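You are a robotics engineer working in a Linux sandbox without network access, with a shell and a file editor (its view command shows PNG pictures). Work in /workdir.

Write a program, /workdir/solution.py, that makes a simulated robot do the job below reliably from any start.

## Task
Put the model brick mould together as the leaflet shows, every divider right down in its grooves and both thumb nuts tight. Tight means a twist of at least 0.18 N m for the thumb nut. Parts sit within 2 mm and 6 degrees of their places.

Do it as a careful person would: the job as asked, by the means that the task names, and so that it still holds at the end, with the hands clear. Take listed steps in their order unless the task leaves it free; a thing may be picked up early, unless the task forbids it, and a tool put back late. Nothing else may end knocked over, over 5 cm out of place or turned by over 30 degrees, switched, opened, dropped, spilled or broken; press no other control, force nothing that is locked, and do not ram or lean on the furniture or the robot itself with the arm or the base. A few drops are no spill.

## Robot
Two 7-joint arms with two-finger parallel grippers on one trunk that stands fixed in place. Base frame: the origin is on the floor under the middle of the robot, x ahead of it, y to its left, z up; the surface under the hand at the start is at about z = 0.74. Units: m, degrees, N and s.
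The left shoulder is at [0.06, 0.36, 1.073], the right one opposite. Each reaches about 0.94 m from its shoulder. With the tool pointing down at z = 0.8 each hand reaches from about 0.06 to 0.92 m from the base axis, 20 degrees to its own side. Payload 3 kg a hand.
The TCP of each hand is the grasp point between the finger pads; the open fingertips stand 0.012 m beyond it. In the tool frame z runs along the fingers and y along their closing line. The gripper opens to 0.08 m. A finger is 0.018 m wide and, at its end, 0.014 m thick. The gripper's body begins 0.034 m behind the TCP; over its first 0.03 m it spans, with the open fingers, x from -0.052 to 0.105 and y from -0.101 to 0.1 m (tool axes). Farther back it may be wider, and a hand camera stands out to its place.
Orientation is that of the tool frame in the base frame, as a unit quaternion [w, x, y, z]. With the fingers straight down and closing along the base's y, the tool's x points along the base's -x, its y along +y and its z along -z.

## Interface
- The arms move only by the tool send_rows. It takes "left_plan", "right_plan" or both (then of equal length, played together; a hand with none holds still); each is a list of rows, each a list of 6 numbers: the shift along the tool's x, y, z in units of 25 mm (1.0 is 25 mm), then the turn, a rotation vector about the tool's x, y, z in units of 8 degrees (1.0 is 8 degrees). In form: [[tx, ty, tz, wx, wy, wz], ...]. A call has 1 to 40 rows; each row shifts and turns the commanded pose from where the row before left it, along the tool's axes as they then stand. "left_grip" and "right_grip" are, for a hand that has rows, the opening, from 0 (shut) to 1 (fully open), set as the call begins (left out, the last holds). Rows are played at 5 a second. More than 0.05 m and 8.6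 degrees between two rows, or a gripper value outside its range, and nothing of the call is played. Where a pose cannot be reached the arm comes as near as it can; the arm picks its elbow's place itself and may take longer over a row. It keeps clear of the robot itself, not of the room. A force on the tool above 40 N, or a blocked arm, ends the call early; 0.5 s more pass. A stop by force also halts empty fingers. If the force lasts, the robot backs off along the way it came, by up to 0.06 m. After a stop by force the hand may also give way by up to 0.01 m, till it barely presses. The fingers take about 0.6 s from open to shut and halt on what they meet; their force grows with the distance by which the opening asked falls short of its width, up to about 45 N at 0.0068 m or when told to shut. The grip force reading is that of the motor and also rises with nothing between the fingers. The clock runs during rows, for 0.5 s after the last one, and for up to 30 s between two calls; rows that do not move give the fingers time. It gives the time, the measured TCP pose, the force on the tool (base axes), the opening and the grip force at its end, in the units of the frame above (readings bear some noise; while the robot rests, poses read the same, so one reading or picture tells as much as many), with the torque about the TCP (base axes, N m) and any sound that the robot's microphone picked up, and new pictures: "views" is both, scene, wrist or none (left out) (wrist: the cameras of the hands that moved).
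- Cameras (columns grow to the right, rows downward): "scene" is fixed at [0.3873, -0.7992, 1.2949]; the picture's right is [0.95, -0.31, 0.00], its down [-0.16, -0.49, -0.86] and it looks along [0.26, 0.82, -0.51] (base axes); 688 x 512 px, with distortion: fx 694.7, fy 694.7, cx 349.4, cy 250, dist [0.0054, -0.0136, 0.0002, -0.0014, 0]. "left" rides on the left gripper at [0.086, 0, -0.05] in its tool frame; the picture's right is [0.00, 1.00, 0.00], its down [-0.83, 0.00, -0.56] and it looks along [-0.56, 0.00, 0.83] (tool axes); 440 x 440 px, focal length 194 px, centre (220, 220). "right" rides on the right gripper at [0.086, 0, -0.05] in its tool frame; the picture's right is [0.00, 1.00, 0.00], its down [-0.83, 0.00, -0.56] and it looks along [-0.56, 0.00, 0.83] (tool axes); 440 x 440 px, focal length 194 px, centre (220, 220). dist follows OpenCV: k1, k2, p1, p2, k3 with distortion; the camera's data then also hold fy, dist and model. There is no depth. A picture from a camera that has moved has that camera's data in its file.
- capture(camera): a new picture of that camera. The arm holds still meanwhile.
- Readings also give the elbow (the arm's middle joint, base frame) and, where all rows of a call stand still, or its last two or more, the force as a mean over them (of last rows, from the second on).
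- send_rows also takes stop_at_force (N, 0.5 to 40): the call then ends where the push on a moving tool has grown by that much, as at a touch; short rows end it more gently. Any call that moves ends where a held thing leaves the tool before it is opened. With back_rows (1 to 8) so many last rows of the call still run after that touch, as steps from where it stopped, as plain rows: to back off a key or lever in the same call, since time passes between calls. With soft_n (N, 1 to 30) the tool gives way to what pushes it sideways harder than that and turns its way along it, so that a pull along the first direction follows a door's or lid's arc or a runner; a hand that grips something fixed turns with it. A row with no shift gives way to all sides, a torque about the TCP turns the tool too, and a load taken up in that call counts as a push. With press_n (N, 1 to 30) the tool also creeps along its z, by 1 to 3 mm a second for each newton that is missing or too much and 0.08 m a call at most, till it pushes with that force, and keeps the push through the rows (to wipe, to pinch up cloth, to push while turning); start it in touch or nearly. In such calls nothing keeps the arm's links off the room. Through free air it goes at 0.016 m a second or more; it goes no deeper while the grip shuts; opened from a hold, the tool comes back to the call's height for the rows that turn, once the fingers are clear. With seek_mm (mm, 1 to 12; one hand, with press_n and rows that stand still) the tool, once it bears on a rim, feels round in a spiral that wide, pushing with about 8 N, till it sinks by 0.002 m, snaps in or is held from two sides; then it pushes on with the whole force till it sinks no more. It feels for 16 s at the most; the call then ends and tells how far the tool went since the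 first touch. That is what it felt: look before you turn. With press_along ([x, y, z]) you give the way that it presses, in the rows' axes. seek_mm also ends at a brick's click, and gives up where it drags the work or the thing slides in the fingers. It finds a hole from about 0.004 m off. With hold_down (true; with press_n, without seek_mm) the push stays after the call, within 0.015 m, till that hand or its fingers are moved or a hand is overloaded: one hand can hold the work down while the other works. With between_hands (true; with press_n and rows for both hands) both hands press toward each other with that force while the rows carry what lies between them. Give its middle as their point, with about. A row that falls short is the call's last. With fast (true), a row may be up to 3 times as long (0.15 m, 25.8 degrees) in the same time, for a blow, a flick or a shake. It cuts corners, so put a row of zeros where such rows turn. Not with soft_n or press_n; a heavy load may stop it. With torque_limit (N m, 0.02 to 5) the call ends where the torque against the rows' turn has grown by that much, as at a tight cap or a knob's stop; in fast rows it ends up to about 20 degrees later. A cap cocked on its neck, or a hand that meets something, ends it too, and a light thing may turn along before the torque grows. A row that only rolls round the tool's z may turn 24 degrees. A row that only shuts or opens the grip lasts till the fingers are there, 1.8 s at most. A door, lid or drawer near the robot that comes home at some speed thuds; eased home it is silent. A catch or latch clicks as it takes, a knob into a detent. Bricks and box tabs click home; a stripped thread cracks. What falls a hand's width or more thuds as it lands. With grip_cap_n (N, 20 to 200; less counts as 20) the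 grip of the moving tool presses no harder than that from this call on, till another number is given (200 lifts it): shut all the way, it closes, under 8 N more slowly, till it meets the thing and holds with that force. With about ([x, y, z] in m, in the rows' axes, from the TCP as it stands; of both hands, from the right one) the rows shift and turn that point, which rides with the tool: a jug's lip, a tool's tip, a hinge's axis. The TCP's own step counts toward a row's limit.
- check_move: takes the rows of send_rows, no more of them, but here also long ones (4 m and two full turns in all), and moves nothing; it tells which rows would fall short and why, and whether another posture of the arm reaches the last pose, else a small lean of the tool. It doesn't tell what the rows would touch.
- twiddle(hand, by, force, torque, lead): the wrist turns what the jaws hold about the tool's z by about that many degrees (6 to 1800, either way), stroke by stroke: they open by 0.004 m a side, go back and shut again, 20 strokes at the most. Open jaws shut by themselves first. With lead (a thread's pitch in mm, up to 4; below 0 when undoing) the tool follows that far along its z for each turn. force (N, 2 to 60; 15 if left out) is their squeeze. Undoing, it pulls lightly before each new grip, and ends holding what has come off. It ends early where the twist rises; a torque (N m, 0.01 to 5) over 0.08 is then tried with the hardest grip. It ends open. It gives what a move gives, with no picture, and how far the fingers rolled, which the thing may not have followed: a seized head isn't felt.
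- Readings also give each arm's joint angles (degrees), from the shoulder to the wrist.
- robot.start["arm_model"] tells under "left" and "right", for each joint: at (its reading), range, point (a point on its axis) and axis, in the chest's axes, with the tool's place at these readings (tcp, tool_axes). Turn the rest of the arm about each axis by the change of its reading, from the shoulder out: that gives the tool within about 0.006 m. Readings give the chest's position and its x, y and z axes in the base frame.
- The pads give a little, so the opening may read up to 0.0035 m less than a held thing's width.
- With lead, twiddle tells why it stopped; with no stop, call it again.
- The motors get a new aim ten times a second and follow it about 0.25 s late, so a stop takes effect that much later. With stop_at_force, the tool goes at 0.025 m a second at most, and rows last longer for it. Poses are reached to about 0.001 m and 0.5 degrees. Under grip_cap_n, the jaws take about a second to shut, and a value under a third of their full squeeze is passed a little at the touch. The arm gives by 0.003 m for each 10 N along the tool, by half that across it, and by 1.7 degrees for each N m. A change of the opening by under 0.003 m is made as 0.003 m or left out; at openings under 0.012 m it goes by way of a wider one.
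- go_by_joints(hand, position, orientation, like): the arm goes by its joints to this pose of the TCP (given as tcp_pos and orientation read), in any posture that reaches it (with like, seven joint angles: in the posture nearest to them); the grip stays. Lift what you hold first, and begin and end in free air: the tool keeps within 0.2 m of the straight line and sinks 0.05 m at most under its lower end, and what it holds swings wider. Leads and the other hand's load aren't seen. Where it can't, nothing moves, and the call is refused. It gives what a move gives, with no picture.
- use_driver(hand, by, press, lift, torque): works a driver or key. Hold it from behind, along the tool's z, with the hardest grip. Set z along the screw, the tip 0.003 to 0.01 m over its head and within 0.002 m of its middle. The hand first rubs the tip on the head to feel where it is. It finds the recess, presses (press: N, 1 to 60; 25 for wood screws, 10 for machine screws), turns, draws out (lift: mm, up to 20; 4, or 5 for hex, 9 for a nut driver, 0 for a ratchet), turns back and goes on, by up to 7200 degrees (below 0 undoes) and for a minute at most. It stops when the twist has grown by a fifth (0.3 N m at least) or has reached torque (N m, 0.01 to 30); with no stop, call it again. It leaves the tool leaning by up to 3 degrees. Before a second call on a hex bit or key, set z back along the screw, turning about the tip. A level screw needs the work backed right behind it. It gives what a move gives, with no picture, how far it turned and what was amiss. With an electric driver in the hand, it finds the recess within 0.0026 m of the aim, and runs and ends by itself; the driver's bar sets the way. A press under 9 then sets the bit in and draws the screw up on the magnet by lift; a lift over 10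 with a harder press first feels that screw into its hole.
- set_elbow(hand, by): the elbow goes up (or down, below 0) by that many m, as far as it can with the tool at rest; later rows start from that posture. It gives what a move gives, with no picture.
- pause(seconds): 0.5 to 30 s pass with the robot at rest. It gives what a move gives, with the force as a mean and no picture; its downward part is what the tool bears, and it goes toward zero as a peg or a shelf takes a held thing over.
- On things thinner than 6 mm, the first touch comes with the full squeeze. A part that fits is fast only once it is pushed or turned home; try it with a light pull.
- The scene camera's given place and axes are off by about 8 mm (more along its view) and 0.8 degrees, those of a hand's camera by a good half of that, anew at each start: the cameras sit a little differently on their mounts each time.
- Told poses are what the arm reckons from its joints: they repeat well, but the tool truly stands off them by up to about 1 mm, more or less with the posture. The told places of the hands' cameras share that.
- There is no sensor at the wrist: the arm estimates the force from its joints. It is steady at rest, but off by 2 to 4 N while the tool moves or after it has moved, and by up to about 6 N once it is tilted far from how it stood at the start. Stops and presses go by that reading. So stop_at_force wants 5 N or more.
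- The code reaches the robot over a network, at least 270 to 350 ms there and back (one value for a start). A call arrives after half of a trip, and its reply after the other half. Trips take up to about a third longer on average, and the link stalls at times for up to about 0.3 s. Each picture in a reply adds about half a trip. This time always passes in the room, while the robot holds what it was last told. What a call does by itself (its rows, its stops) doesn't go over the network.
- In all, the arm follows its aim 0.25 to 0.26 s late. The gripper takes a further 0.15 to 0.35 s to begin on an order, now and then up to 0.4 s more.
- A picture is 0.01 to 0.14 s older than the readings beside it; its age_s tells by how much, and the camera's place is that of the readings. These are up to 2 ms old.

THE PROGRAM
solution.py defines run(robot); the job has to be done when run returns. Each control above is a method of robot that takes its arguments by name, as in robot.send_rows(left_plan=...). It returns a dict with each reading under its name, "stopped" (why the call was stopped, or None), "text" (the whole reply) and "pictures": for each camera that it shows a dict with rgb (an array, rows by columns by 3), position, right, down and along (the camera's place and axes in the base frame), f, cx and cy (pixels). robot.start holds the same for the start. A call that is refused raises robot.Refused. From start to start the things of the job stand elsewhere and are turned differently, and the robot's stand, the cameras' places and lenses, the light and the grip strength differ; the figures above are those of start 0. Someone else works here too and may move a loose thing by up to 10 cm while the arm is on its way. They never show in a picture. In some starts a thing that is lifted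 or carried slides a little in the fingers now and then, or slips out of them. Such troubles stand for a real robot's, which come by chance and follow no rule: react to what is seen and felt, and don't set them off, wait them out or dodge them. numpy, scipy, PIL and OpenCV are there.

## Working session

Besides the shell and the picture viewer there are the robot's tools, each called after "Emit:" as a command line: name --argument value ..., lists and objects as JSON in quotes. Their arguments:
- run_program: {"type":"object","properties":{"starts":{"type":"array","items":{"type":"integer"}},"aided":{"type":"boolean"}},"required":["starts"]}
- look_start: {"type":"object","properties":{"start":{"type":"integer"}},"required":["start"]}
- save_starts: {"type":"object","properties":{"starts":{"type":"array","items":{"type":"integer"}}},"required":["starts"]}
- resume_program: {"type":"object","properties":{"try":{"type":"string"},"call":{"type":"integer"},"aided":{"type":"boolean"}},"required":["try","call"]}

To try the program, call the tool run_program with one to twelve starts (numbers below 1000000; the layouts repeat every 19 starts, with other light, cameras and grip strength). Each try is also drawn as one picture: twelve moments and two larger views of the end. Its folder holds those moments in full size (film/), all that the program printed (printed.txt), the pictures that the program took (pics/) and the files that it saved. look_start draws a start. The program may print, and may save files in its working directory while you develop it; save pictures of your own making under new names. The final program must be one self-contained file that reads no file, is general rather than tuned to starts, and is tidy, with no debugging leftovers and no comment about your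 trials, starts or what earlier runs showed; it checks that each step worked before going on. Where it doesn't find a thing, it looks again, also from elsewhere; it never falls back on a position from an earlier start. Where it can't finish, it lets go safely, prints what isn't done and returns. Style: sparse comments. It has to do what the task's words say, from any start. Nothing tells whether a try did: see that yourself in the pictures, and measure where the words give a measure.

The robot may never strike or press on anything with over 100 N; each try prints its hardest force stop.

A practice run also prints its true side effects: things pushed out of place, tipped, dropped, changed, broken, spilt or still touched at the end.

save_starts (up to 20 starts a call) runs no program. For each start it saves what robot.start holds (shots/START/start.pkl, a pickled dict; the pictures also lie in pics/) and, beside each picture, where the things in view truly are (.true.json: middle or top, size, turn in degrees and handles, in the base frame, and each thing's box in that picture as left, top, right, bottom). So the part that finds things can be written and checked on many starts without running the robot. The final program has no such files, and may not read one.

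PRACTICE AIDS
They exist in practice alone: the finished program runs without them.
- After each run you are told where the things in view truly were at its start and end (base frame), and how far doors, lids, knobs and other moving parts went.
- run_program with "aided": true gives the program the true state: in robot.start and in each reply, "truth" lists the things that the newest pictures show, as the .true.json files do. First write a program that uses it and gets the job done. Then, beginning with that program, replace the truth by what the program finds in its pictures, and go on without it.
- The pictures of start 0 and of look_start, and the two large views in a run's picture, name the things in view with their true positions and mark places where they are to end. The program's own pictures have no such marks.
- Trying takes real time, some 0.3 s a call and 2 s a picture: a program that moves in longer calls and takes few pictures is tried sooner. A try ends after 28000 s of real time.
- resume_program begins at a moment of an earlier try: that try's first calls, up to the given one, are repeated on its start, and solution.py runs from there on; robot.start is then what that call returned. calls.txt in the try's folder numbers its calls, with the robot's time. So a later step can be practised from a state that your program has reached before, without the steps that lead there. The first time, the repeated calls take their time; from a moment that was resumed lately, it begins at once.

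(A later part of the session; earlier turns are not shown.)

```bash
cd /workdir; cat src/g_job.py | tail -n +331
```

```text
        taker, given, tried = self.other(giver), inv(giver.load.pose), []
        for _ in range(4):
            taken = self.best_take(giver, giver.load.shape, giver.grasp, tried)[1]
            if taken is None:
                break
            tried.append(taken.hold)
            poses = [pose for pose in meetings(giver, taker, given, taken.hold, BENCH + [30, 0, 130])
                     if all(norm(untwist(inv(T) @ pose @ taken.hold)[3:]) > 25 for T in self.unmet)]
            for pose in poses[:12]:
                hands = ((giver, given, (0, -130)), (taker, taken.hold, (-150, 0)))
                pose = shift(z=max((self.aloft(arm, pose @ T) - pose @ T)[2, 3] for arm, T, _ in hands)) @ pose
                if all(arm.can_follow(arm.route(arm.aim, *(pose @ T @ shift(z=z) for z in way), step=400))
                       for arm, T, way in hands):
                    self.unmet.append(pose @ taken.hold)
                    return taken, pose
        self.unmet = []
        raise Setback('the hands cannot meet')

    def hand_over(self, giver):
        taker, shape = self.other(giver), giver.load.shape
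        aside = frame(giver.aim[:3, :3], BENCH + [30, 270 * giver.side, 0])
        self.travel(giver, self.aloft(giver, aside))
        for arm in self.arms:
            if arm.wound_up():
                arm.unwind()
        self.measure_load(giver, giver.look())
        taken, pose = self.plan_meeting(giver)
        given = inv(giver.load.pose)
        note('meet', giver.posture(pose @ given), taker.posture(pose @ taken.hold), taken.hold[:3, 3])  # dbg
        self.travel(giver, pose @ given)
        view = giver.look()
        self.measure_load(giver, view)
        pose = view.hand @ giver.load.pose
        fingers, views = hand_at(view.hand, giver.gap), []
        self.travel(taker, pose @ taken.hold @ shift(z=-150), taken.opening)
        for back in (70, 26):
            taker.move(pose @ taken.hold @ shift(z=-back), step=20)
            views.append(taker.look())
            fit = align(views, [(shape, np.eye(4))], pose, fingers, pose @ shift(*shape.middle), [2.5] * 3 + [1.5] * 3)
            note('  take', views[-1].tag, offset(shape, pose, fit.pose), 'q %.2f' % fit.quality)  # dbg
            if fit.quality < 0.15:
                raise Setback(f'the {shape.name} is not seen in the other hand')
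            pose = fit.pose
        taker.move(pose @ taken.hold @ shift(z=-20), step=10)
        held = taker.feel(pose @ taken.hold, 3) < 4 and taker.shut(taken.width)
        note('  taken', taker.gap, taker.reply[taker.name + '_ft_force'])  # dbg
        if not held:
            taker.grip(taken.opening)
            raise Setback(f'the {shape.name} was missed in the other hand')
        giver.let_go(min(80, giver.grasp.width + 12))
        taker.load, taker.grasp, self.unmet = Thing(shape, inv(taken.hold)), taken, []
        giver.move(giver.aim @ shift(z=-30), step=8)
        giver.move(giver.aim @ shift(z=-100))
        self.park(giver)

    def insert(self, arm):
        """Lowers the load into an open seat. Gives that seat, or None if the arm reaches none."""
        shape = arm.load.shape
        self.park(self.other(arm))

        def goal(height):
            return shift(z=height) @ self.plate @ place @ inv(arm.load.pose)

        for attempt in range(4):
            options = seatings(arm, shape, arm.grasp.hold, self.plate, self.seats(shape))
            if not options:
                return None
            _, seat, place = options[0]
            over = self.aloft(arm, goal(shape.entry + 15))
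            self.travel(arm, max((over @ shift(x) for x in (25, 12, 0)), key=lambda T: min(arm.slack(T), 8)))
            views = [arm.look()]
            if not self.measure_both(arm, views):
                self.find_mould(arm)
                continue
            arm.move(self.aloft(arm, goal(0)), step=12)
            if arm.feel(goal(shape.entry + 4), 5, 9) > 3 or not self.measure_both(arm, [*views, arm.look()]):
                self.find_mould(arm)
                continue
            arm.move(goal(shape.entry + 2), step=3)
            arm.feel(goal(-2), force=12)
            for sway in (1.8, 3.2, None):
                view = arm.look(False)
                self.measure_both(arm, [view])
                error = apply(inv(self.plate) @ view.hand @ arm.load.pose, shape.middle) - apply(place, shape.middle)
                note('  depth', error, 'F', arm.reply[arm.name + '_ft_force'])  # dbg
                if error[2] < (8.3 if shape is NUT else 1.4 if sway else 5) and norm(error[:2]) < 3:
                    return seat
                if sway:
                    self.wiggle(arm, shift(*-np.clip(self.plate[:2, :2] @ error[:2], -3, 3)) @ arm.aim, sway)
            arm.move(shift(z=shape.entry + 6 - error[2]) @ arm.aim, step=4)
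            self.find_mould(arm)
        raise Setback(f'the {shape.name} does not go in')

    def wiggle(self, arm, hand, sway):
        """Presses lightly while working the part to and fro along the plate."""
        across = 0.3 + 0.3 * sway
        angle = np.degrees(0.8 / arm.load.shape.lever[2])
        centre = upright(*(hand @ arm.load.pose)[:3, 3], heading(self.plate))
        poses = [centre @ upright(sway * np.sin(a), across * np.sin(5 * a), 0, angle * np.sin(3 * a)) @ inv(centre) @ hand
                 for a in np.linspace(0, 2 * np.pi, 40)]
        arm.play(poses, press_n=9, press_along=(-arm.aim[2, :3]).tolist())

    def right_spine(self):
        """Nudges a leaning spine upright with a fingertip's edge."""
        seat, unseen = SEATS[0][1], 0
        for _ in range(6):
            hands = [(arm, self.plate @ T @ shift(15, 0, 75) @ DOWN) for arm in self.arms for T in (np.eye(4), HALF)]
            arm, hand = min(hands, key=lambda h: strain(*h) + norm((h[0].aim - h[1])[:3, 3]) / 20)
            pose = self.judge([self.look_from(arm, hand, 80)], SPINE, seat)
            if pose is None or apart(SPINE, self.plate @ seat, pose, foot=True) > 6:
                unseen += 1
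                if unseen == 3:
                    self.built = [(s, T) for s, T in self.built if s is not SPINE]
                    self.todo.insert(0, SEATS[0])
                    self.last_seen = self.plate[:3, 3]
                    raise Setback('the spine has left its groove')
                self.find_mould(arm)
                continue
            top = apply(inv(self.plate) @ pose, [0, 0, 29])
            if abs(top[1]) < 2.5:
                return
            side, away = np.sign(top[1]), np.sign(self.plate[0, 1])
            face = 3 / np.tan(np.radians(35 if side != away else 55))
            edge = self.plate @ shift(19, side * (abs(top[1]) + 2.5 + face), top[2] - 3)
            tips = [edge @ turn('x', 35 * away) @ DOWN @ shift(0, 54 * away, -12) @ T for T in (np.eye(4), HALF)]
            arm, tip = min(itertools.product(self.arms, tips), key=lambda h: strain(*h))
            note('nudge', arm.name, top, arm.posture(tip))  # dbg
            self.look_from(arm, shift(z=25) @ tip, 80)
            across = shift(*self.plate[:3, 1] * -side * abs(top[1]))
            arm.move(shift(z=4) @ tip, step=10)
            arm.go(tip, across @ tip, shift(z=6) @ across @ tip, step=1, stop_at_force=12)
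        raise Setback('the spine does not stand upright')

    def tighten(self, arm, seat, opening):
        """Runs the nut down till it has resisted twice, each time followed by a short harder turn.

        The hand creeps as it works, so it is set back over the stud again and again, clear of the end divider.
        """
        arm.load, resisted = None, 0
        for call in range(16):
            if call or slant(arm.aim @ DOWN) > 1.5 or arm.aim[2, 3] < SCREWING_Z:
                arm.grip(opening)
                arm.go(upright(*(self.plate @ seat)[:2, 3], SCREWING_Z, arm.posture(arm.aim)[3]) @ DOWN, step=2)
            if arm.twiddle(by=300, lead=LEAD, force=15 if call < 2 else 60, torque=TORQUE):
                arm.twiddle(by=50, force=60, torque=1.5 * TORQUE)
                resisted += 1
            if resisted == 2:
                return True
        return False

    def judge(self, views, shape, seat):
        """Pose of the part at a seat as the pictures show it against the mould, or None if it isn't there."""
        dump(self, 'judge', views[0].arm, views, shape, seat)  # dbg
        if not all([self.register(view, 2.5, [(shape, self.plate @ seat)] * (shape is not SPINE)) for view in views]):
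            return None
        pose, rest = self.plate @ seat, [(s, T) for s, T in self.mould() if not (s is shape is SPINE)]
        sigma = np.r_[0.7, 0.7, 2.5, np.minimum(np.degrees(2 / shape.lever[:2]), 3), np.degrees(0.7 / shape.lever[2])]
        starts = [pose @ shift(z=2) @ turn('x', lean) @ shift(z=-2) for lean in ((0, -12, 12) if shape is SPINE else (0,))]
        fits = [align(views, [(shape, np.eye(4))], T, rest, T @ shift(*shape.middle), sigma) for T in starts]
        fit = max(fits, key=lambda f: f.evidence)
        note('judge', shape.name, views[0].tag, offset(shape, pose, fit.pose), 'apart %.1f q' % apart(shape, pose, fit.pose), [round(float(f.quality), 2) for f in fits], *versus(views[-1], self.plate, shape, fit.pose))  # dbg
        rival = better_reading(views, shape, fit, rest) if shape.long and len(views) > 1 else None
        return rival if rival is not None else fit.pose if fit.quality > 0.1 else None

    def inspect(self, arm, shape, seat):
        """Judges the seat from where the hand is and from the side; twice, as the plate may have slid."""
        for _ in range(2):
            yaw, target = arm.posture(arm.aim)[3], apply(self.plate @ seat, shape.middle)
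            yaw += 80 if yaw < arm.middle_yaw(arm.aim) else -80
            views = [arm.look(), self.look_from(arm, viewpoint(target, yaw, 130, -10), 80)]
            fit = self.fit_mould(views, self.plate, 4, [(shape, self.plate @ seat)])
            if fit.quality > 0.12:
                self.plate = fit.pose
                pose = self.judge(views, shape, seat)
                if pose is not None:
                    return pose
            self.find_mould(arm)
            self.look_from(arm, viewpoint(apply(self.plate @ seat, shape.middle), 0, 130, -10))
        self.last_seen = (self.plate @ seat)[:3, 3]
        raise Setback(f'the {shape.name} is not in its seat')

    def finish(self, arm, seat):
        """Lets go of the part in its seat, tightens it if it is a nut, and checks that it sits right."""
        shape = arm.load.shape
        opening = widest(arm.aim, arm.grasp.width, self.mould(), (5, 3, 1.75))[0]
        tight = shape is not NUT or self.tighten(arm, seat, opening)
        arm.let_go(opening)
        arm.move(arm.aim @ shift(z=-28), step=7)
        pose = self.inspect(arm, shape, seat)
        if apart(shape, self.plate @ seat, pose, foot=shape is SPINE) > 2.2 or not tight:
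            self.loose.append(Thing(shape, pose))
            raise Setback(f'the {shape.name} is not right down')
        self.todo = [(s, T) for s, T in self.todo if T is not seat]
        self.built.insert(0 if shape is SPINE else len(self.built), (shape, seat))

    def advance(self, shape):
        """Fits one part of this kind, or brings it a step nearer to that."""
        seats = self.seats(shape)
        if self.spine_sways():
            self.right_spine()
        self.search(shape, len(seats) if self.last_seen is not None else 1)
        parts = self.known(shape)
        if not parts:
            raise Setback(f'a {shape.name} is not to be found')
        part = min(parts, key=lambda t: norm(t.middle - self.plate[:3, 3]))
        others = self.things(part)

        def doubt(arm, grasp):
            hands = [part.pose @ grasp.reach @ T for T in (np.eye(4), HALF)]
            return sum(60 for T in self.missed for hand in hands if norm(untwist(inv(T) @ hand)) < 14)

        direct, passed = best_pick(self.arms, part, others, doubt, self.plate, seats), None
        stands = shape not in HOLDERS and any(slant(part.pose @ twin) < 20 for twin in shape.twins)
        if not direct and not stands and (shape is NUT or part.middle[0] < BENCH[0] + 60):
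            passed = best_pick(self.arms, part, others, lambda arm, grasp: doubt(arm, grasp) + self.best_take(arm, shape, grasp)[0])
        plan = direct or passed or best_pick(self.arms, part, others, doubt)
        if not plan or (len(self.missed) > 2 and not in_holder(*part)):
            return self.drag(part)
        arm, grasp = plan
        note('==', shape.name, arm.name, 'direct' if direct else 'pass' if passed else 'stage', arm.reply['time'])  # dbg
        threaded = [T for T in seats if shape is NUT and apart(NUT, self.plate @ T @ shift(z=4), part.pose) < 8]
        self.pick(arm, part, grasp)
        if threaded:
            return self.finish(arm, threaded[0])
        arm.move(shift(z=18) @ arm.aim, step=6)
        if passed:
            self.hand_over(arm)
            arm = self.other(arm)
        seat = self.insert(arm) if direct or passed else None
        if seat is None:
            self.put_down(arm)
        else:
            self.finish(arm, seat)

    def recover(self):
        """Gets both hands empty and clear."""
        for arm in sorted(self.arms, key=lambda a: a.load is not None):
            arm.tuck()
            if arm.load and not arm.holds(arm.grasp.width):
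                self.last_seen, arm.load = arm.pose[:3, 3], None
            if slant(arm.aim @ DOWN) > 35 and not arm.load:
                arm.go(arm.aim @ shift(z=-100), step=15)
                self.park(arm)
            if arm.load:
                self.put_down(arm)

    def build(self):
        self.explore()
        tries = collections.Counter()
        while self.todo:
            shape = self.todo[0][0]
            tries[len(self.todo)] += 1
            if tries[len(self.todo)] > 12:
                raise Setback(f'the {shape.name} could not be fitted')
            try:
                self.recover()
                self.advance(shape)
            except (Setback, self.robot.Refused) as setback:
                note('!!', setback)  # dbg
                print(setback)

    def leave(self):
        """Puts down what is held and takes both hands away."""
        for _ in range(4):
            try:
                self.recover()
                for arm in self.arms:
                    self.park(arm)
                return
            except (Setback, self.robot.Refused) as setback:
                print(setback)


def run(robot):
    robot = Recorder(robot)  # dbg
    job = Job(robot)
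    job = hook(job)  # dbg
    try:
        job.build()
    except (Setback, robot.Refused) as trouble:
        print('Giving up:', trouble)
    job.leave()
    if job.todo:
        print('Not done:', ', '.join(shape.name for shape, _ in job.todo))
    else:
        print('The mould is together and both nuts are tight.')
```

```bash
cd /workdir; cat src/a_geo.py src/b_shape.py
```

```text
"""Assembles the model brick mould. Lengths in mm, angles in degrees, poses as 4x4 matrices."""
import collections
import contextlib
import functools
import itertools
import re

import cv2
import numpy as np
from scipy.spatial.transform import Rotation

norm = np.linalg.norm


def frame(R=np.eye(3), p=(0, 0, 0)):
    T = np.eye(4)
    T[:3, :3], T[:3, 3] = R, p
    return T


def shift(x=0.0, y=0.0, z=0.0):
    return frame(p=(x, y, z))


def turn(axis, angle):
    return frame(Rotation.from_euler(axis, angle, degrees=True).as_matrix())


def twist(v):
    return frame(Rotation.from_rotvec(v[3:], degrees=True).as_matrix(), v[:3])


def untwist(T):
    return np.r_[T[:3, 3], Rotation.from_matrix(T[:3, :3]).as_rotvec(degrees=True)]


def inv(T):
    return frame(T[:3, :3].T, -T[:3, :3].T @ T[:3, 3])


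def apply(T, X):
    return np.asarray(X, float) @ T[:3, :3].T + T[:3, 3]


def wrap(angle):
    return (angle + 180) % 360 - 180


def heading(T):
    return np.degrees(np.arctan2(T[1, 0], T[0, 0]))


def slant(T):
    return np.degrees(np.arccos(np.clip(T[2, 2], -1, 1)))


def lattice(lo, hi, step):
    return np.stack(np.meshgrid(*[np.arange(a, b + 1e-6, step) for a, b in zip(lo, hi)], indexing='ij'), -1)


def upright(x, y, z, yaw):
    return shift(x, y, z) @ turn('z', yaw)


DOWN = turn('y', 180)


# ---------------------------------------------------------------- shapes

def box(length, width, z0, z1, x=0.0, y=0.0):
    return np.array([[x - length / 2, y - width / 2, z0], [x + length / 2, y + width / 2, z1]])


def corners(b):
    return np.array(list(itertools.product(*b.T)))


class Shape:
    """Boxes less cuts, with upright posts (x, y, radius, z0, z1) and bores of the same form."""
    tint = None

    def __init__(self, solids=(), cuts=(), posts=(), bores=(), pitch=2.0):
        self.posts, self.pitch = list(posts), pitch
        self.boxes, samples = [], []
        if solids:
            samples += self._carve(list(solids), list(cuts))
        for sense, group in ((1, posts), (-1, bores)):
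            for x, y, r, z0, z1 in group:
                for z, up in ((z0, -1), (z1, 1)):
                    for a in np.linspace(0, 2 * np.pi, max(12, int(6.3 * r / pitch)), endpoint=False):
                        out = np.array([np.cos(a), np.sin(a), 0])
                        samples.append((out * r + [x, y, z], [-out[1], out[0], 0], out * sense, [0, 0, up], 1))
        self.points, self.along, self.face_a, self.face_b, self.convex = (
            np.array(c, float) for c in zip(*samples))
        cores = [box(r * k, r * m, z0, z1, x, y) for x, y, r, z0, z1 in posts
                 for k, m in ((1.9, 0.6), (1.41, 1.41), (0.6, 1.9))]
        self.boxes = np.array(self.boxes + cores)
        self.bounds = np.array([self.points.min(0), self.points.max(0)])
        self.middle, self.corners = self.bounds.mean(0), corners(self.bounds)

    def _carve(self, solids, cuts):
        grid = [np.unique(np.round([b[:, k] for b in solids + cuts], 3)) for k in range(3)]
        mids = np.stack(np.meshgrid(*[(g[1:] + g[:-1]) / 2 for g in grid], indexing='ij'), -1)
        inside = lambda b: ((mids > b[0]) & (mids < b[1])).all(-1)
        full = np.any([inside(b) for b in solids], 0)
        for b in cuts:
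            full &= ~inside(b)
        left = full.copy()
        while left.any():
            lo = np.argwhere(left)[0]
            hi = lo + 1
            for k in range(3):
                while hi[k] < full.shape[k] and full[tuple(
                        slice(lo[m], hi[m] + (m == k)) for m in range(3))].all():
                    hi[k] += 1
            left[tuple(slice(a, b) for a, b in zip(lo, hi))] = False
            self.boxes.append([[grid[k][i[k]] for k in range(3)] for i in (lo, hi)])
        samples, axes = [], np.eye(3)
        for k in range(3):
            a, b = (k + 1) % 3, (k + 2) % 3
            cells = np.pad(full, 1).transpose(k, a, b)
            for i, j in itertools.product(range(len(grid[a])), range(len(grid[b]))):
                quads = [tuple(q.ravel()) for q in cells[1:-1, i:i + 2, j:j + 2]]
                start = 0
                for quad, run in itertools.groupby(quads):
                    end = start + len(list(run))
                    lo, hi, start = grid[k][start], grid[k][end], end
                    if sum(quad) % 2 == 0:
                        continue
                    convex = sum(quad) == 1
                    odd = quad.index(convex)
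                    side = np.array([1 - 2 * (odd // 2), 1 - 2 * (odd % 2)]) * (1 if convex else -1)
                    n = max(2, int((hi - lo) / self.pitch))
                    for t in lo + (np.arange(n) + 0.5) * (hi - lo) / n:
                        samples.append((axes[k] * t + axes[a] * grid[a][i] + axes[b] * grid[b][j],
                                        axes[k], axes[a] * side[0], axes[b] * side[1], convex))
        return samples

    def edges(self, eye):
        """Edge points facing the eye, their direction, and the outward direction of outline points."""
        ray = eye - self.points
        ray /= norm(ray, axis=1, keepdims=True)
        a, b = (ray * self.face_a).sum(1), (ray * self.face_b).sum(1)
        keep = np.where(self.convex > 0, np.maximum(a, b), np.minimum(a, b)) > 0.03
        points, along = [self.points[keep]], [self.along[keep]]
        out, rim = [(self.face_a + self.face_b)[keep] / 1.414], [(np.minimum(a, b) < 0.03)[keep]]
        for x, y, r, z0, z1 in self.posts:
            d = eye[:2] - (x, y)
            if norm(d) > 1.5 * r:
                z = np.arange(z0 + 1, z1 - 0.9, self.pitch / 2)
                for sign in (-1, 1):
                    angle = np.arctan2(d[1], d[0]) + sign * np.arccos(r / norm(d))
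                    n = np.tile([np.cos(angle), np.sin(angle), 0], (len(z), 1))
                    points.append(n * r + np.c_[0 * z + x, 0 * z + y, z])
                    along.append(np.tile([0.0, 0, 1], (len(z), 1)))
                    out.append(n)
                    rim.append(np.ones(len(z), bool))
        return tuple(np.concatenate(c) for c in (points, along, out, rim))


def hidden(eye, points, boxes):
    """Which of the points lie behind or in one of the boxes, seen from the eye."""
    d = points - eye
    d[np.abs(d) < 1e-9] = 1e-9
    t0, t1 = ((boxes[None, :, k] - eye) / d[:, None] for k in (0, 1))
    near, far = np.minimum(t0, t1).max(2), np.maximum(t0, t1).min(2)
    return ((near < far) & (near < 1) & (far > 0)).any(1)


def depth(points, boxes):
    """How far each point lies outside the boxes; negative inside."""
    middle, half = boxes.mean(1), (boxes[:, 1] - boxes[:, 0]) / 2
    return (np.abs(points[:, None] - middle) - half).max(2).min(1)


def clearance(some, others, enough=10.0):
    """The least gap between two groups of placed shapes, counted up to `enough`."""
    for (a, A), (b, B) in itertools.product(some, others):
        T = inv(B) @ A
        pairs = ((a, b, T), (b, a, inv(T)))
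        spans = [(apply(R, s.corners), t.bounds) for s, t, R in pairs]
        if max(np.maximum(c.min(0) - hi, lo - c.max(0)).max() for c, (lo, hi) in spans) < enough:
            enough = min(enough, *(depth(apply(R, s.points), t.boxes).min() for s, t, R in pairs))
    return enough


class Part(Shape):
    """A pinch is (closing axis, width, how far the fingertips pass the contact, contact points).

    The first pinch is the one to fit the part with. `entry` is the height over its seat at which the
    part first meets its guides; `twins` are the turns that leave it unchanged.
    """

    def __init__(self, name, tint, entry, pinches, twins=(), **body):
        super().__init__(**body)
        self.name, self.tint, self.entry, self.pinches = name, tint, entry, pinches
        self.twins = [self.about_middle(T) for T in (np.eye(4), *twins)]
        size = self.bounds[1] - self.bounds[0]
        self.rests = [T for T in RESTS if abs(T[2, :3]) @ size < 50]
        self.lever = np.sqrt(size @ size - size ** 2) / 2
        self.long = size[0] > 100
        self.skin, self.normals = self._cover(280)

    def _cover(self, count):
        """Points spread over the surface, from the middle, and their normals scaled by the area that each stands for."""
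        faces = [(b, k, side) for b in self.boxes for k in range(3) for side in (0, 1)]
        areas = np.cumsum([np.prod(np.delete(b[1] - b[0], k)) for b, k, _ in faces])
        points, normals = np.zeros((2, count, 3))
        for i, face in enumerate(np.searchsorted(areas, (np.arange(count) + 0.5) / count * areas[-1])):
            b, k, side = faces[face]
            points[i] = b[0] + (b[1] - b[0]) * np.insert(i * np.array([0.618034, 0.414214]) % 1, k, side)
            normals[i, k] = 2 * side - 1
        outer = depth(points + 0.1 * normals, self.boxes) > 0
        return points[outer] - self.middle, normals[outer] * areas[-1] / count

    def about_middle(self, T):
        return shift(*self.middle) @ T @ shift(*-self.middle)


TABLE = 740.0
DECK = 16.0
SLOTS = (-76.0, -38.0, 0.0, 38.0, 76.0)
STUDS = (-97.0, 97.0)
HALF = turn('z', 180)
RESTS = [turn('x', a) for a in (0, 90, 180, 270)] + [turn('y', a) for a in (90, 270)]

PLATE = Shape([box(240, 100, 0, 16)],
              [box(173, 7, 12, 16)] + [box(230, 15, 12, 16, y=y) for y in (-25, 25)],
              [(x, 0, 3.9, 16, 54) for x in STUDS], pitch=3.0)
BOARD = Shape([box(290, 250, 0, 8)], pitch=8.0)
DESK = Shape([box(3000, 3000, -100, 0)], pitch=1000.0)
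LEAFLET = Shape([box(30, 430, 0, 330, x=15)], pitch=8.0)
PLATE.tint, BOARD.tint, LEAFLET.tint = 'grey', 'wood', 'grey'

SPINE = Part('spine', 'grey', 5,
             [(1, 4, 8, [(x, 0, 22) for x in (0, -19, 19, -48, 48)]),
              (1, 4, 7, [(x, 0, 7) for x in (0, -55, 55)]),
              (2, 29, 6, [(x, 0, 14.5) for x in (-19, 19, -57, 57)])],
             [HALF], solids=[box(169, 4, 0, 29)], cuts=[box(4.8, 4, 16.5, 29, x) for x in SLOTS])
RAIL = Part('rail', 'blue', 5,
            [(1, 12, 7, [(x, 0, 23.5) for x in (0, -19, 19, -48, 48)]),
             (1, 12, 7, [(x, 0, 5.5) for x in (0, -55, 55)]),
             (2, 29, 6, [(x, 0, 14.5) for x in (0, -30, 30, -60, 60)])],
            solids=[box(226, 12, 0, 29)],
            cuts=[box(4.8, 4, 0, 29, x, 4) for x in SLOTS] + [box(19, 12, 25, 29, x) for x in STUDS])
DIVIDER = Part('divider', 'gold', 24,
               [(0, 20, 6, [(0, 0, 32)]), (0, 20, 3.2, [(0, 0, 35)]), (0, 45, 6, [(0, 0, 9), (0, 0, 17)]), (2, 39, 6, [(0, 0, 19.5)]),
                (1, 4, 6, [(0, 0, 32), (-15, 0, 10), (15, 0, 10)])],
               [HALF], solids=[box(45, 4, 0, 24), box(20, 4, 24, 39)], cuts=[box(4.7, 4, 0, 12.5)], pitch=1.2)
BAR = Part('bar', 'black', 18,
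           [(0, 74, 3.5, [(0, 0, 4.5)]), (1, 18, 6, [(x, 0, 4.5) for x in (0, -24, 24)]),
            (2, 9, 6, [(x, 0, 4.5) for x in (0, -24, 24)])],
           [HALF, turn('x', 180), turn('y', 180)],
           solids=[box(74, 18, 0, 9)], bores=[(0, 0, 4.7, 0, 9)], pitch=1.5)
NUT = Part('nut', 'gold', 9,
           [(1, 25.4, 7, [(0, 0, 20.5)]), (1, 18, 6, [(0, 0, 4)]), (2, 27, 6, [(0, 0, 13.5)])],
           [turn('z', a) for a in range(30, 360, 30)],
           posts=[(0, 0, 9, 0, 14), (0, 0, 12.7, 14, 27)], pitch=1.5)
PARTS = (SPINE, RAIL, DIVIDER, BAR, NUT)
HOLDERS = {DIVIDER: Shape([box(60, 14, -2, 10)]), SPINE: Shape([box(184, 14, -2, 10)])}

SEATS = ([(SPINE, shift(z=11.2))]
         + [(RAIL, T @ shift(0, -25, 11.2)) for T in (np.eye(4), HALF)]
         + [(DIVIDER, upright(x, 0, DECK, 90)) for x in SLOTS]
         + [(BAR, upright(x, 0, 36.2, 90)) for x in STUDS]
         + [(NUT, shift(x, 0, 45.2)) for x in STUDS])

FINGER = Shape([box(18, 14, -9, 12, y=7), box(20, 19, -20, -9, y=12.5), box(22, 22, -34, -20, y=16)], pitch=3.0)
PALM = Shape([box(87, 202, -110, -34, x=-8.5), box(70, 56, -80, -34, x=70), box(110, 110, -270, -110)], pitch=10.0)


class Thing:
    """A shape at a pose that is kept up to date; it unpacks like a (shape, pose) pair."""

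    def __init__(self, shape, pose):
        self.shape, self.pose = shape, pose

    def __iter__(self):
        return iter((self.shape, self.pose))

    @property
    def middle(self):
        return apply(self.pose, self.shape.middle)


def hand_at(pose, gap):
    return [(PALM, pose)] + [(FINGER, pose @ T @ shift(y=gap / 2)) for T in (np.eye(4), HALF)]
```

```bash
cd /workdir; cat src/c_view.py
```

```text
# ---------------------------------------------------------------- pictures

MOUNT = shift(86, 0, -50) @ turn('y', -34.2) @ turn('z', 90)


def ramp(x, a, b):
    return np.clip((x - a) / (b - a), 0, 1)


def hand_boxes(gap):
    g = gap / 2
    return np.array([[[-60, -105, -120], [36, 105, -33]]] + [
        np.sort(np.array([[-x, s * (g + y0), z0], [x, s * (g + y1), z1]]), 0) for s in (-1, 1)
        for x, y0, y1, z0, z1 in ((9.6, 0, 16, -9, 12), (11, 4, 24, -20, -6), (12, 6, 28, -40, -17))])


class View:
    """One picture of a hand camera. `tool` is the hand's pose as the camera's data give it, `hand` as corrected by `drift`."""

    def __init__(self, arm, picture):
        self.arm, self.gap, self.reading, self.rgb = arm, arm.gap, arm.pose, picture['rgb']
        axes = np.array([picture[k] for k in ('right', 'down', 'along')]).T
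        told = frame(Rotation.from_matrix(axes).as_matrix(), np.array(picture['position']) * 1000)
        self.told = told @ inv(MOUNT)
        self.f, self.centre = picture['f'], np.array([picture['cx'], picture['cy']]) - 0.5
        self.smooth = cv2.GaussianBlur(self.rgb.astype(np.float32), (0, 0), 0.6)
        self.size = np.array(self.rgb.shape[1::-1])
        self.drift, self.load = np.eye(4), []

    @property
    def tool(self):
        return shift(z=-self.arm.bias) @ shift(*self.arm.skew[:3]) @ self.told @ shift(*self.arm.skew[3:])

    @property
    def hand(self):
        return self.tool @ self.drift

    @property
    def camera(self):
        return self.hand @ self.arm.mount

    def tints(self):
        """For each material, how much each pixel looks like it. The table's colour is the reference."""
        light = np.log(cv2.GaussianBlur(self.rgb.astype(np.float32), (0, 0), 1.0) + 4) - self.arm.table_colour
        red, blue = light[..., 0] - light[..., 1], light[..., 2] - light[..., 1]
        bright = light[..., 1] - np.median(light[:270, :, 1])
        warm = ramp(red - blue, 0.2, 0.4)
        t = {'gold': ramp(-blue - red / 4 + bright / 4, 0.4, 0.62), 'blue': ramp(blue, 0.2, 0.36)}
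        t['black'] = ramp(3 * (red + blue) - bright, 1.0, 1.5) * ramp(blue - red, 0.35, 0.2)
        t['grey'] = ramp(red + blue / 4, 0.04, 0.09) * (1 - warm) * (1 - t['blue']) * ramp(bright, -1.3, -0.8)
        t['grey'] = cv2.morphologyEx(t['grey'], cv2.MORPH_OPEN, np.ones((3, 3)))
        t['wood'], t['mould'] = np.maximum(warm, t['blue']), np.max(list(t.values()), 0)
        return {k: v.astype(np.float32) for k, v in t.items()}

    def covered(self, things):
        """The pixels on which these placed boxes fall."""
        mask = np.zeros(self.size[::-1], np.uint8)
        for boxes, pose in things:
            for b in boxes:
                X = apply(pose, b[0] + (b[1] - b[0]) * lattice((0, 0, 0), (1, 1, 1), 0.125).reshape(-1, 3))
                X = X[apply(inv(self.camera), X)[:, 2] > 10]
                if len(X):
                    cv2.fillConvexPoly(mask, cv2.convexHull(self.project(X).round().astype(np.int32)), 1)
        return cv2.dilate(mask, np.ones((5, 5), np.uint8)) > 0

    def blind(self):
        mask = self.covered([(hand_boxes(self.gap)[1:], self.hand)])
        mask[int(self.project(apply(self.hand, [36, 0, -33]))[1]):] = True
        mask[0] = mask[:, 0] = mask[:, -1] = True
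        return mask

    def project(self, X):
        q = apply(inv(self.camera), X)
        return q[..., :2] / np.maximum(q[..., 2:], 1.0) * self.f + self.centre

    def rays(self, uv):
        uv = np.asarray(uv, float)
        return np.concatenate([(uv - self.centre) / self.f, np.ones(uv.shape[:-1] + (1,))], -1) @ self.camera[:3, :3].T

    def ground(self, uv, z):
        eye, d = self.camera[:3, 3], self.rays(uv)
        return eye + d * (z - eye[2]) / np.minimum(d[..., 2:], -1e-3)

    def behind(self, X, boxes, pose):
        """Which of the points lie behind these placed boxes."""
        eye, points = apply(inv(pose), self.camera[:3, 3]), apply(inv(pose), X)
        found = hidden(eye, points, np.array([[boxes.min((0, 1)), boxes.max((0, 1))]]))
        found[found] = hidden(eye, points[found], boxes)
        return found

    def sees(self, X, own, others):
        """Which points are in the picture and unhidden. Other things may touch them without hiding them."""
        eye, uv = self.camera[:3, 3], self.project(X)
        ok = ((uv > 4) & (uv < self.size - 5)).all(1) & (apply(inv(self.camera), X)[:, 2] > 15)
        nearer = X + 2.5 * (eye - X) / norm(eye - X, axis=1, keepdims=True)
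        others = [*others, *((s, self.hand @ T) for s, T in self.load)]
        for boxes, pose, P in [(hand_boxes(self.gap), self.hand, X), (*own, X)] + [(s.boxes, T, nearer) for s, T in others]:
            ok[ok] = ~self.behind(P[ok], boxes, pose)
        return ok

    def shows(self, uv, things):
        """Which of the pixels fall on one of the things."""
        far = self.camera[:3, 3] + 800 * self.rays(uv)
        return np.any([np.zeros(len(uv), bool)] + [self.behind(far, shape.boxes, pose) for shape, pose in things], 0)

    def outline(self, shape, pose, others=()):
        """Visible edge points: place, pixel, outward normal, whether on the outline, and weight."""
        eye = self.camera[:3, 3]
        points, along, out, rim = shape.edges(apply(inv(pose), eye))
        ok = self.sees(apply(pose, points + 0.25 * out), (shape.boxes, pose), others)
        points, along, out, rim = points[ok], along[ok], out[ok], rim[ok]
        uv = self.project(apply(pose, points))
        t = self.project(apply(pose, points + 0.1 * along)) - uv
        length = norm(t, axis=1) * 10 * shape.pitch
        n = np.c_[-t[:, 1], t[:, 0]] / (norm(t, axis=1, keepdims=True) + 1e-9)
        n *= np.where(((self.project(apply(pose, points + 0.1 * out)) - uv) * n).sum(1) < 0, -1, 1)[:, None]
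        ok = length > 0.4
        return apply(pose, points[ok]), uv[ok], n[ok], rim[ok], np.minimum(length[ok], 3.0) / 3.0

    def profiles(self, image, uv, n, offsets):
        t = np.c_[-n[:, 1], n[:, 0]]
        total = 0
        for s in (-1.0, 0.0, 1.0):
            at = (uv + s * t)[:, None] + offsets[None, :, None] * n[:, None]
            total = total + cv2.remap(image, at.astype(np.float32), None, cv2.INTER_CUBIC, borderMode=cv2.BORDER_REPLICATE)
        return total.reshape(len(uv), len(offsets), -1) / 3

    def slopes(self, uv, n, reach):
        """Contrast along each normal in half-pixel steps, and where it peaks."""
        offsets = np.arange(-reach - 1, reach + 1.01, 0.5)
        p = self.profiles(self.smooth, uv, n, offsets)
        slope = norm(p[:, 2:] - p[:, :-2], axis=2)
        mid = slope[:, 1:-1]
        return offsets[2:-2], slope, mid * ((mid >= slope[:, :-2]) & (mid > slope[:, 2:]))

    def snap_to_edges(self, uv, n, reach):
        """Offset along n to the most likely edge, and that edge's contrast."""
        offsets, slope, peaks = self.slopes(uv, n, reach)
        k = (np.minimum(peaks, 20 + peaks / 4) * np.exp(-(offsets / reach) ** 2)).argmax(1)
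        rows = np.arange(len(uv))
        a, b, c = (slope[rows, k + i] for i in range(3))
        return offsets[k] + np.clip(0.25 * (a - c) / np.minimum(a - 2 * b + c, -1e-6), -0.25, 0.25), peaks[rows, k]

    def merits(self, uv, n, rim, tint, reach):
        """How well each offset along n suits as an edge, and on the outline as the border of the tint."""
        offsets, _, peaks = self.slopes(uv, n, reach)
        bell = np.exp(-(offsets[:, None] - offsets) ** 2 / 1.3).astype(np.float32)
        edge = (ramp(peaks, 4, 18)[:, :, None] * bell).max(1)
        t = self.profiles(self.tints[tint], uv, n, np.arange(-reach - 3, reach + 3.01, 0.5))[..., 0]
        border = (t[:, :-12] + t[:, 3:-9] - t[:, 9:-3] - t[:, 12:]) / 2
        return edge - 0.4 + rim[:, None] * (border - 0.25)

    def pull(self, X, n):
        """Pixels along n for each mm that X moves."""
        q = apply(inv(self.camera), X)
        g = np.c_[n, -(n * q[:, :2]).sum(1) / q[:, 2]] * self.f / q[:, 2:]
        return g @ self.camera[:3, :3].T


def jacobian(g, X, pose):
    """Change of the pixel offsets when the points X ride on a small twist of `pose`."""
    g = g @ pose[:3, :3]
    return np.c_[g, np.cross(apply(inv(pose), X), g) * np.pi / 180]


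def trust(offset, contrast, reach):
    return ramp(contrast, 4, 16) / (1 + (offset / (0.3 * reach)) ** 2) ** 2 * (2 / reach) ** 2


def pad_edges(view):
    """Edges of the black finger pads: place in the base frame, pixel, outward normal."""
    g, rows = view.gap / 2, []
    for s in (-1, 1):
        rows += [(9.3, s * (g + 9.4), z, 0, s, 0) for z in np.arange(-2, 9.5, 1.5)]
        rows += [(9.3, s * (g + y), 11.0, 0, 0, 1) for y in range(2, 8)]
        rows += [(-8.8, s * (g + y), -3.7, 0, 0, -1) for y in range(2, 7)]
    points, out = np.hsplit(np.array(rows), 2)
    pixel = lambda X: view.project(apply(view.hand, X))
    uv = pixel(points)
    t = pixel(points + 0.1 * np.cross(out, [1, 0, 0])) - uv
    n = np.c_[-t[:, 1], t[:, 0]] / norm(t, axis=1, keepdims=True)
    return apply(view.hand, points), uv, n * np.sign(((pixel(points + 0.1 * out) - uv) * n).sum(1))[:, None]


def lookup(image, uv):
    flat = uv.reshape(-1, uv.shape[-2], 2).astype(np.float32)
    return cv2.remap(image, flat, None, cv2.INTER_LINEAR, borderMode=cv2.BORDER_REPLICATE).reshape(uv.shape[:-1])


def rough_mount(view):
    """Moves the camera on its mount until the finger pads fall where the picture shows them."""
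    light = np.log(view.smooth.mean(2) + 20)
    for span, step, side in ((14, 1.0, 2.0), (1.5, 0.25, 1.2)):
        moves = np.array(list(itertools.product(np.arange(-span, span + 0.01, step), repeat=3)))
        X, _, n = pad_edges(view)
        uv = view.project(X[None] - (moves @ view.hand[:3, :3].T)[:, None])
        score = np.clip(lookup(light, uv + side * n) - lookup(light, uv - side * n), -0.5, 1.2).mean(1)
        view.arm.mount = shift(*moves[score.argmax()]) @ view.arm.mount


def match_readings(views):
    """Finds the offsets, in the base and in the tool frame, between the camera's told place and the arm's."""
    A = np.vstack([np.c_[np.eye(3), view.tool[:3, :3]] for view in views] + [0.05 * np.eye(6)])
    b = np.concatenate([(view.reading - view.tool)[:3, 3] for view in views] + [np.zeros(6)])
    views[0].arm.skew += np.linalg.lstsq(A, b, rcond=None)[0]


def calibrate(views, plate):
    """Fits camera mount and plate pose together to the plate's and the pads' edges."""
    arm, start = views[0].arm, plate
    sigma = np.r_[50, 50, 2, 0.03, 0.03, 20, [6] * 3, [0.6] * 3, ([0.3] * 3 + [0.02] * 3) * len(views)]
    for reach in (8, 8, 6, 6, 4, 4, 3, 3, 2, 2, 2, 2):
        state = np.concatenate([untwist(inv(start) @ plate), untwist(inv(MOUNT) @ arm.mount)]
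                               + [untwist(v.drift) for v in views])
        H, b = np.diag(sigma ** -2.0), -state / sigma ** 2
        for i, view in enumerate(views):
            X, uv, n, _, share = view.outline(PLATE, plate)
            offset, contrast = view.snap_to_edges(uv, n, reach)
            g, weight = view.pull(X, n), share * trust(offset, contrast, reach)
            J = np.zeros((len(X), len(b)))
            J[:, :6], J[:, 6:12] = jacobian(g, X, plate), -jacobian(g, X, view.camera)
            J[:, 12 + 6 * i:18 + 6 * i] = -jacobian(g, X, view.hand)
            H, b = H + J.T @ (J * weight[:, None]), b + J.T @ (weight * offset)
            X, uv, n = pad_edges(view)
            offset, contrast = view.snap_to_edges(uv, n, 3)
            weight = np.clip((contrast - 8) / 12, 0, 1) / (1 + offset ** 2) ** 2
            J = -jacobian(view.pull(X, n), X, view.camera)
            H[6:12, 6:12] += J.T @ (J * weight[:, None])
            b[6:12] += J.T @ (weight * offset)
        d = np.linalg.solve(H, b)
        plate, arm.mount = plate @ twist(d[:6]), arm.mount @ twist(d[6:12])
        for i, view in enumerate(views):
            view.drift = view.drift @ twist(d[12 + 6 * i:18 + 6 * i])
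    return plate


def anneal(score, samples, spread, rng, rounds=6):
    """Random search: the best samples breed with ever less spread. Gives the best one and its score."""
    for k in range(rounds):
        value = score(samples, k)
        best = samples[np.argsort(-value)[:24]]
        samples = np.repeat(best, 20, 0)
        samples[1:] += rng.normal(size=samples[1:].shape) * spread * 0.62 ** k
    return best[0], value.max()


Fit = collections.namedtuple('Fit', 'pose evidence quality')


def align(views, pieces, pose, others, pivot, sigma, sweeps=(12, 5)):
    """Fits the pose of a rigid group of shapes to the pictures.

    `sigma` is the doubt about that pose, as a twist of the frame `pivot`. Each sweep searches so many
    pixels wide; least squares on the nearest edges then gives the last tenths.
    """
    sigma, local, state = np.array(sigma, float), inv(pivot) @ pose, np.zeros(6)
    rng = np.random.default_rng(1)

    def gather(reach, sweep):
        here = pivot @ twist(state)
        group = [(shape, here @ local @ T) for shape, T in pieces]
        rows = [(np.zeros((1, 6)), np.zeros((1, 4 * reach + 1 if sweep else 2)), [1e-6])]
        for view, (k, (shape, T)) in itertools.product(views, enumerate(group)):
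            X, uv, n, rim, share = view.outline(shape, T, [*group[:k], *group[k + 1:], *others])
            if not len(X):
                continue
            J = jacobian(view.pull(X, n), X, here)
            if sweep:
                rim[rim] = ~view.shows((uv + 2 * n)[rim], [(s, S) for s, S in (*group, *others) if s.tint == shape.tint])
                rows.append((J, view.merits(uv, n, rim, shape.tint, reach), share))
            else:
                rows.append((J, np.array(view.snap_to_edges(uv, n, reach)).T, share))
        return [np.concatenate(c) for c in zip(*rows)]

    for reach in sweeps:
        J, merit, share = gather(reach, True)
        some = rng.choice(len(J), 500, p=share / share.sum())
        J, merit = J[some].astype(np.float32), merit[some]
        blurred = [cv2.blur(merit, (w, 1)) for w in (reach | 1, reach // 2 | 1, 3)] + [merit] * 3

        def score(d, level):
            at = np.clip(d.astype(np.float32) @ J.T * 2 + 2 * reach + 0.5, 0, 4 * reach).astype(int)
            return blurred[level][np.arange(500), at].mean(1) - 0.012 * (((state + d) / sigma) ** 2).sum(1)

        spread = np.minimum(sigma, reach / (np.abs(J).mean(0) + 1e-6) / 3)
        first = np.r_[np.zeros((1, 6)), rng.normal(size=(1500, 6)) * spread * 1.2]
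        state = untwist(twist(state) @ twist(anneal(score, first, spread / 2, rng)[0]))
    for reach in (2.5, 2, 2):
        J, found, share = gather(reach, False)
        weight = share * trust(*found.T, reach)
        step = np.linalg.solve(np.diag(sigma ** -2) + J.T @ (J * weight[:, None]),
                               J.T @ (weight * found[:, 0]) - state / sigma ** 2)
        state = untwist(twist(state) @ twist(step))
    _, merit, share = gather(2, True)
    return Fit(pivot @ twist(state) @ local, share @ merit[:, 4], share @ merit[:, 4] / (share.sum() + 5))
```

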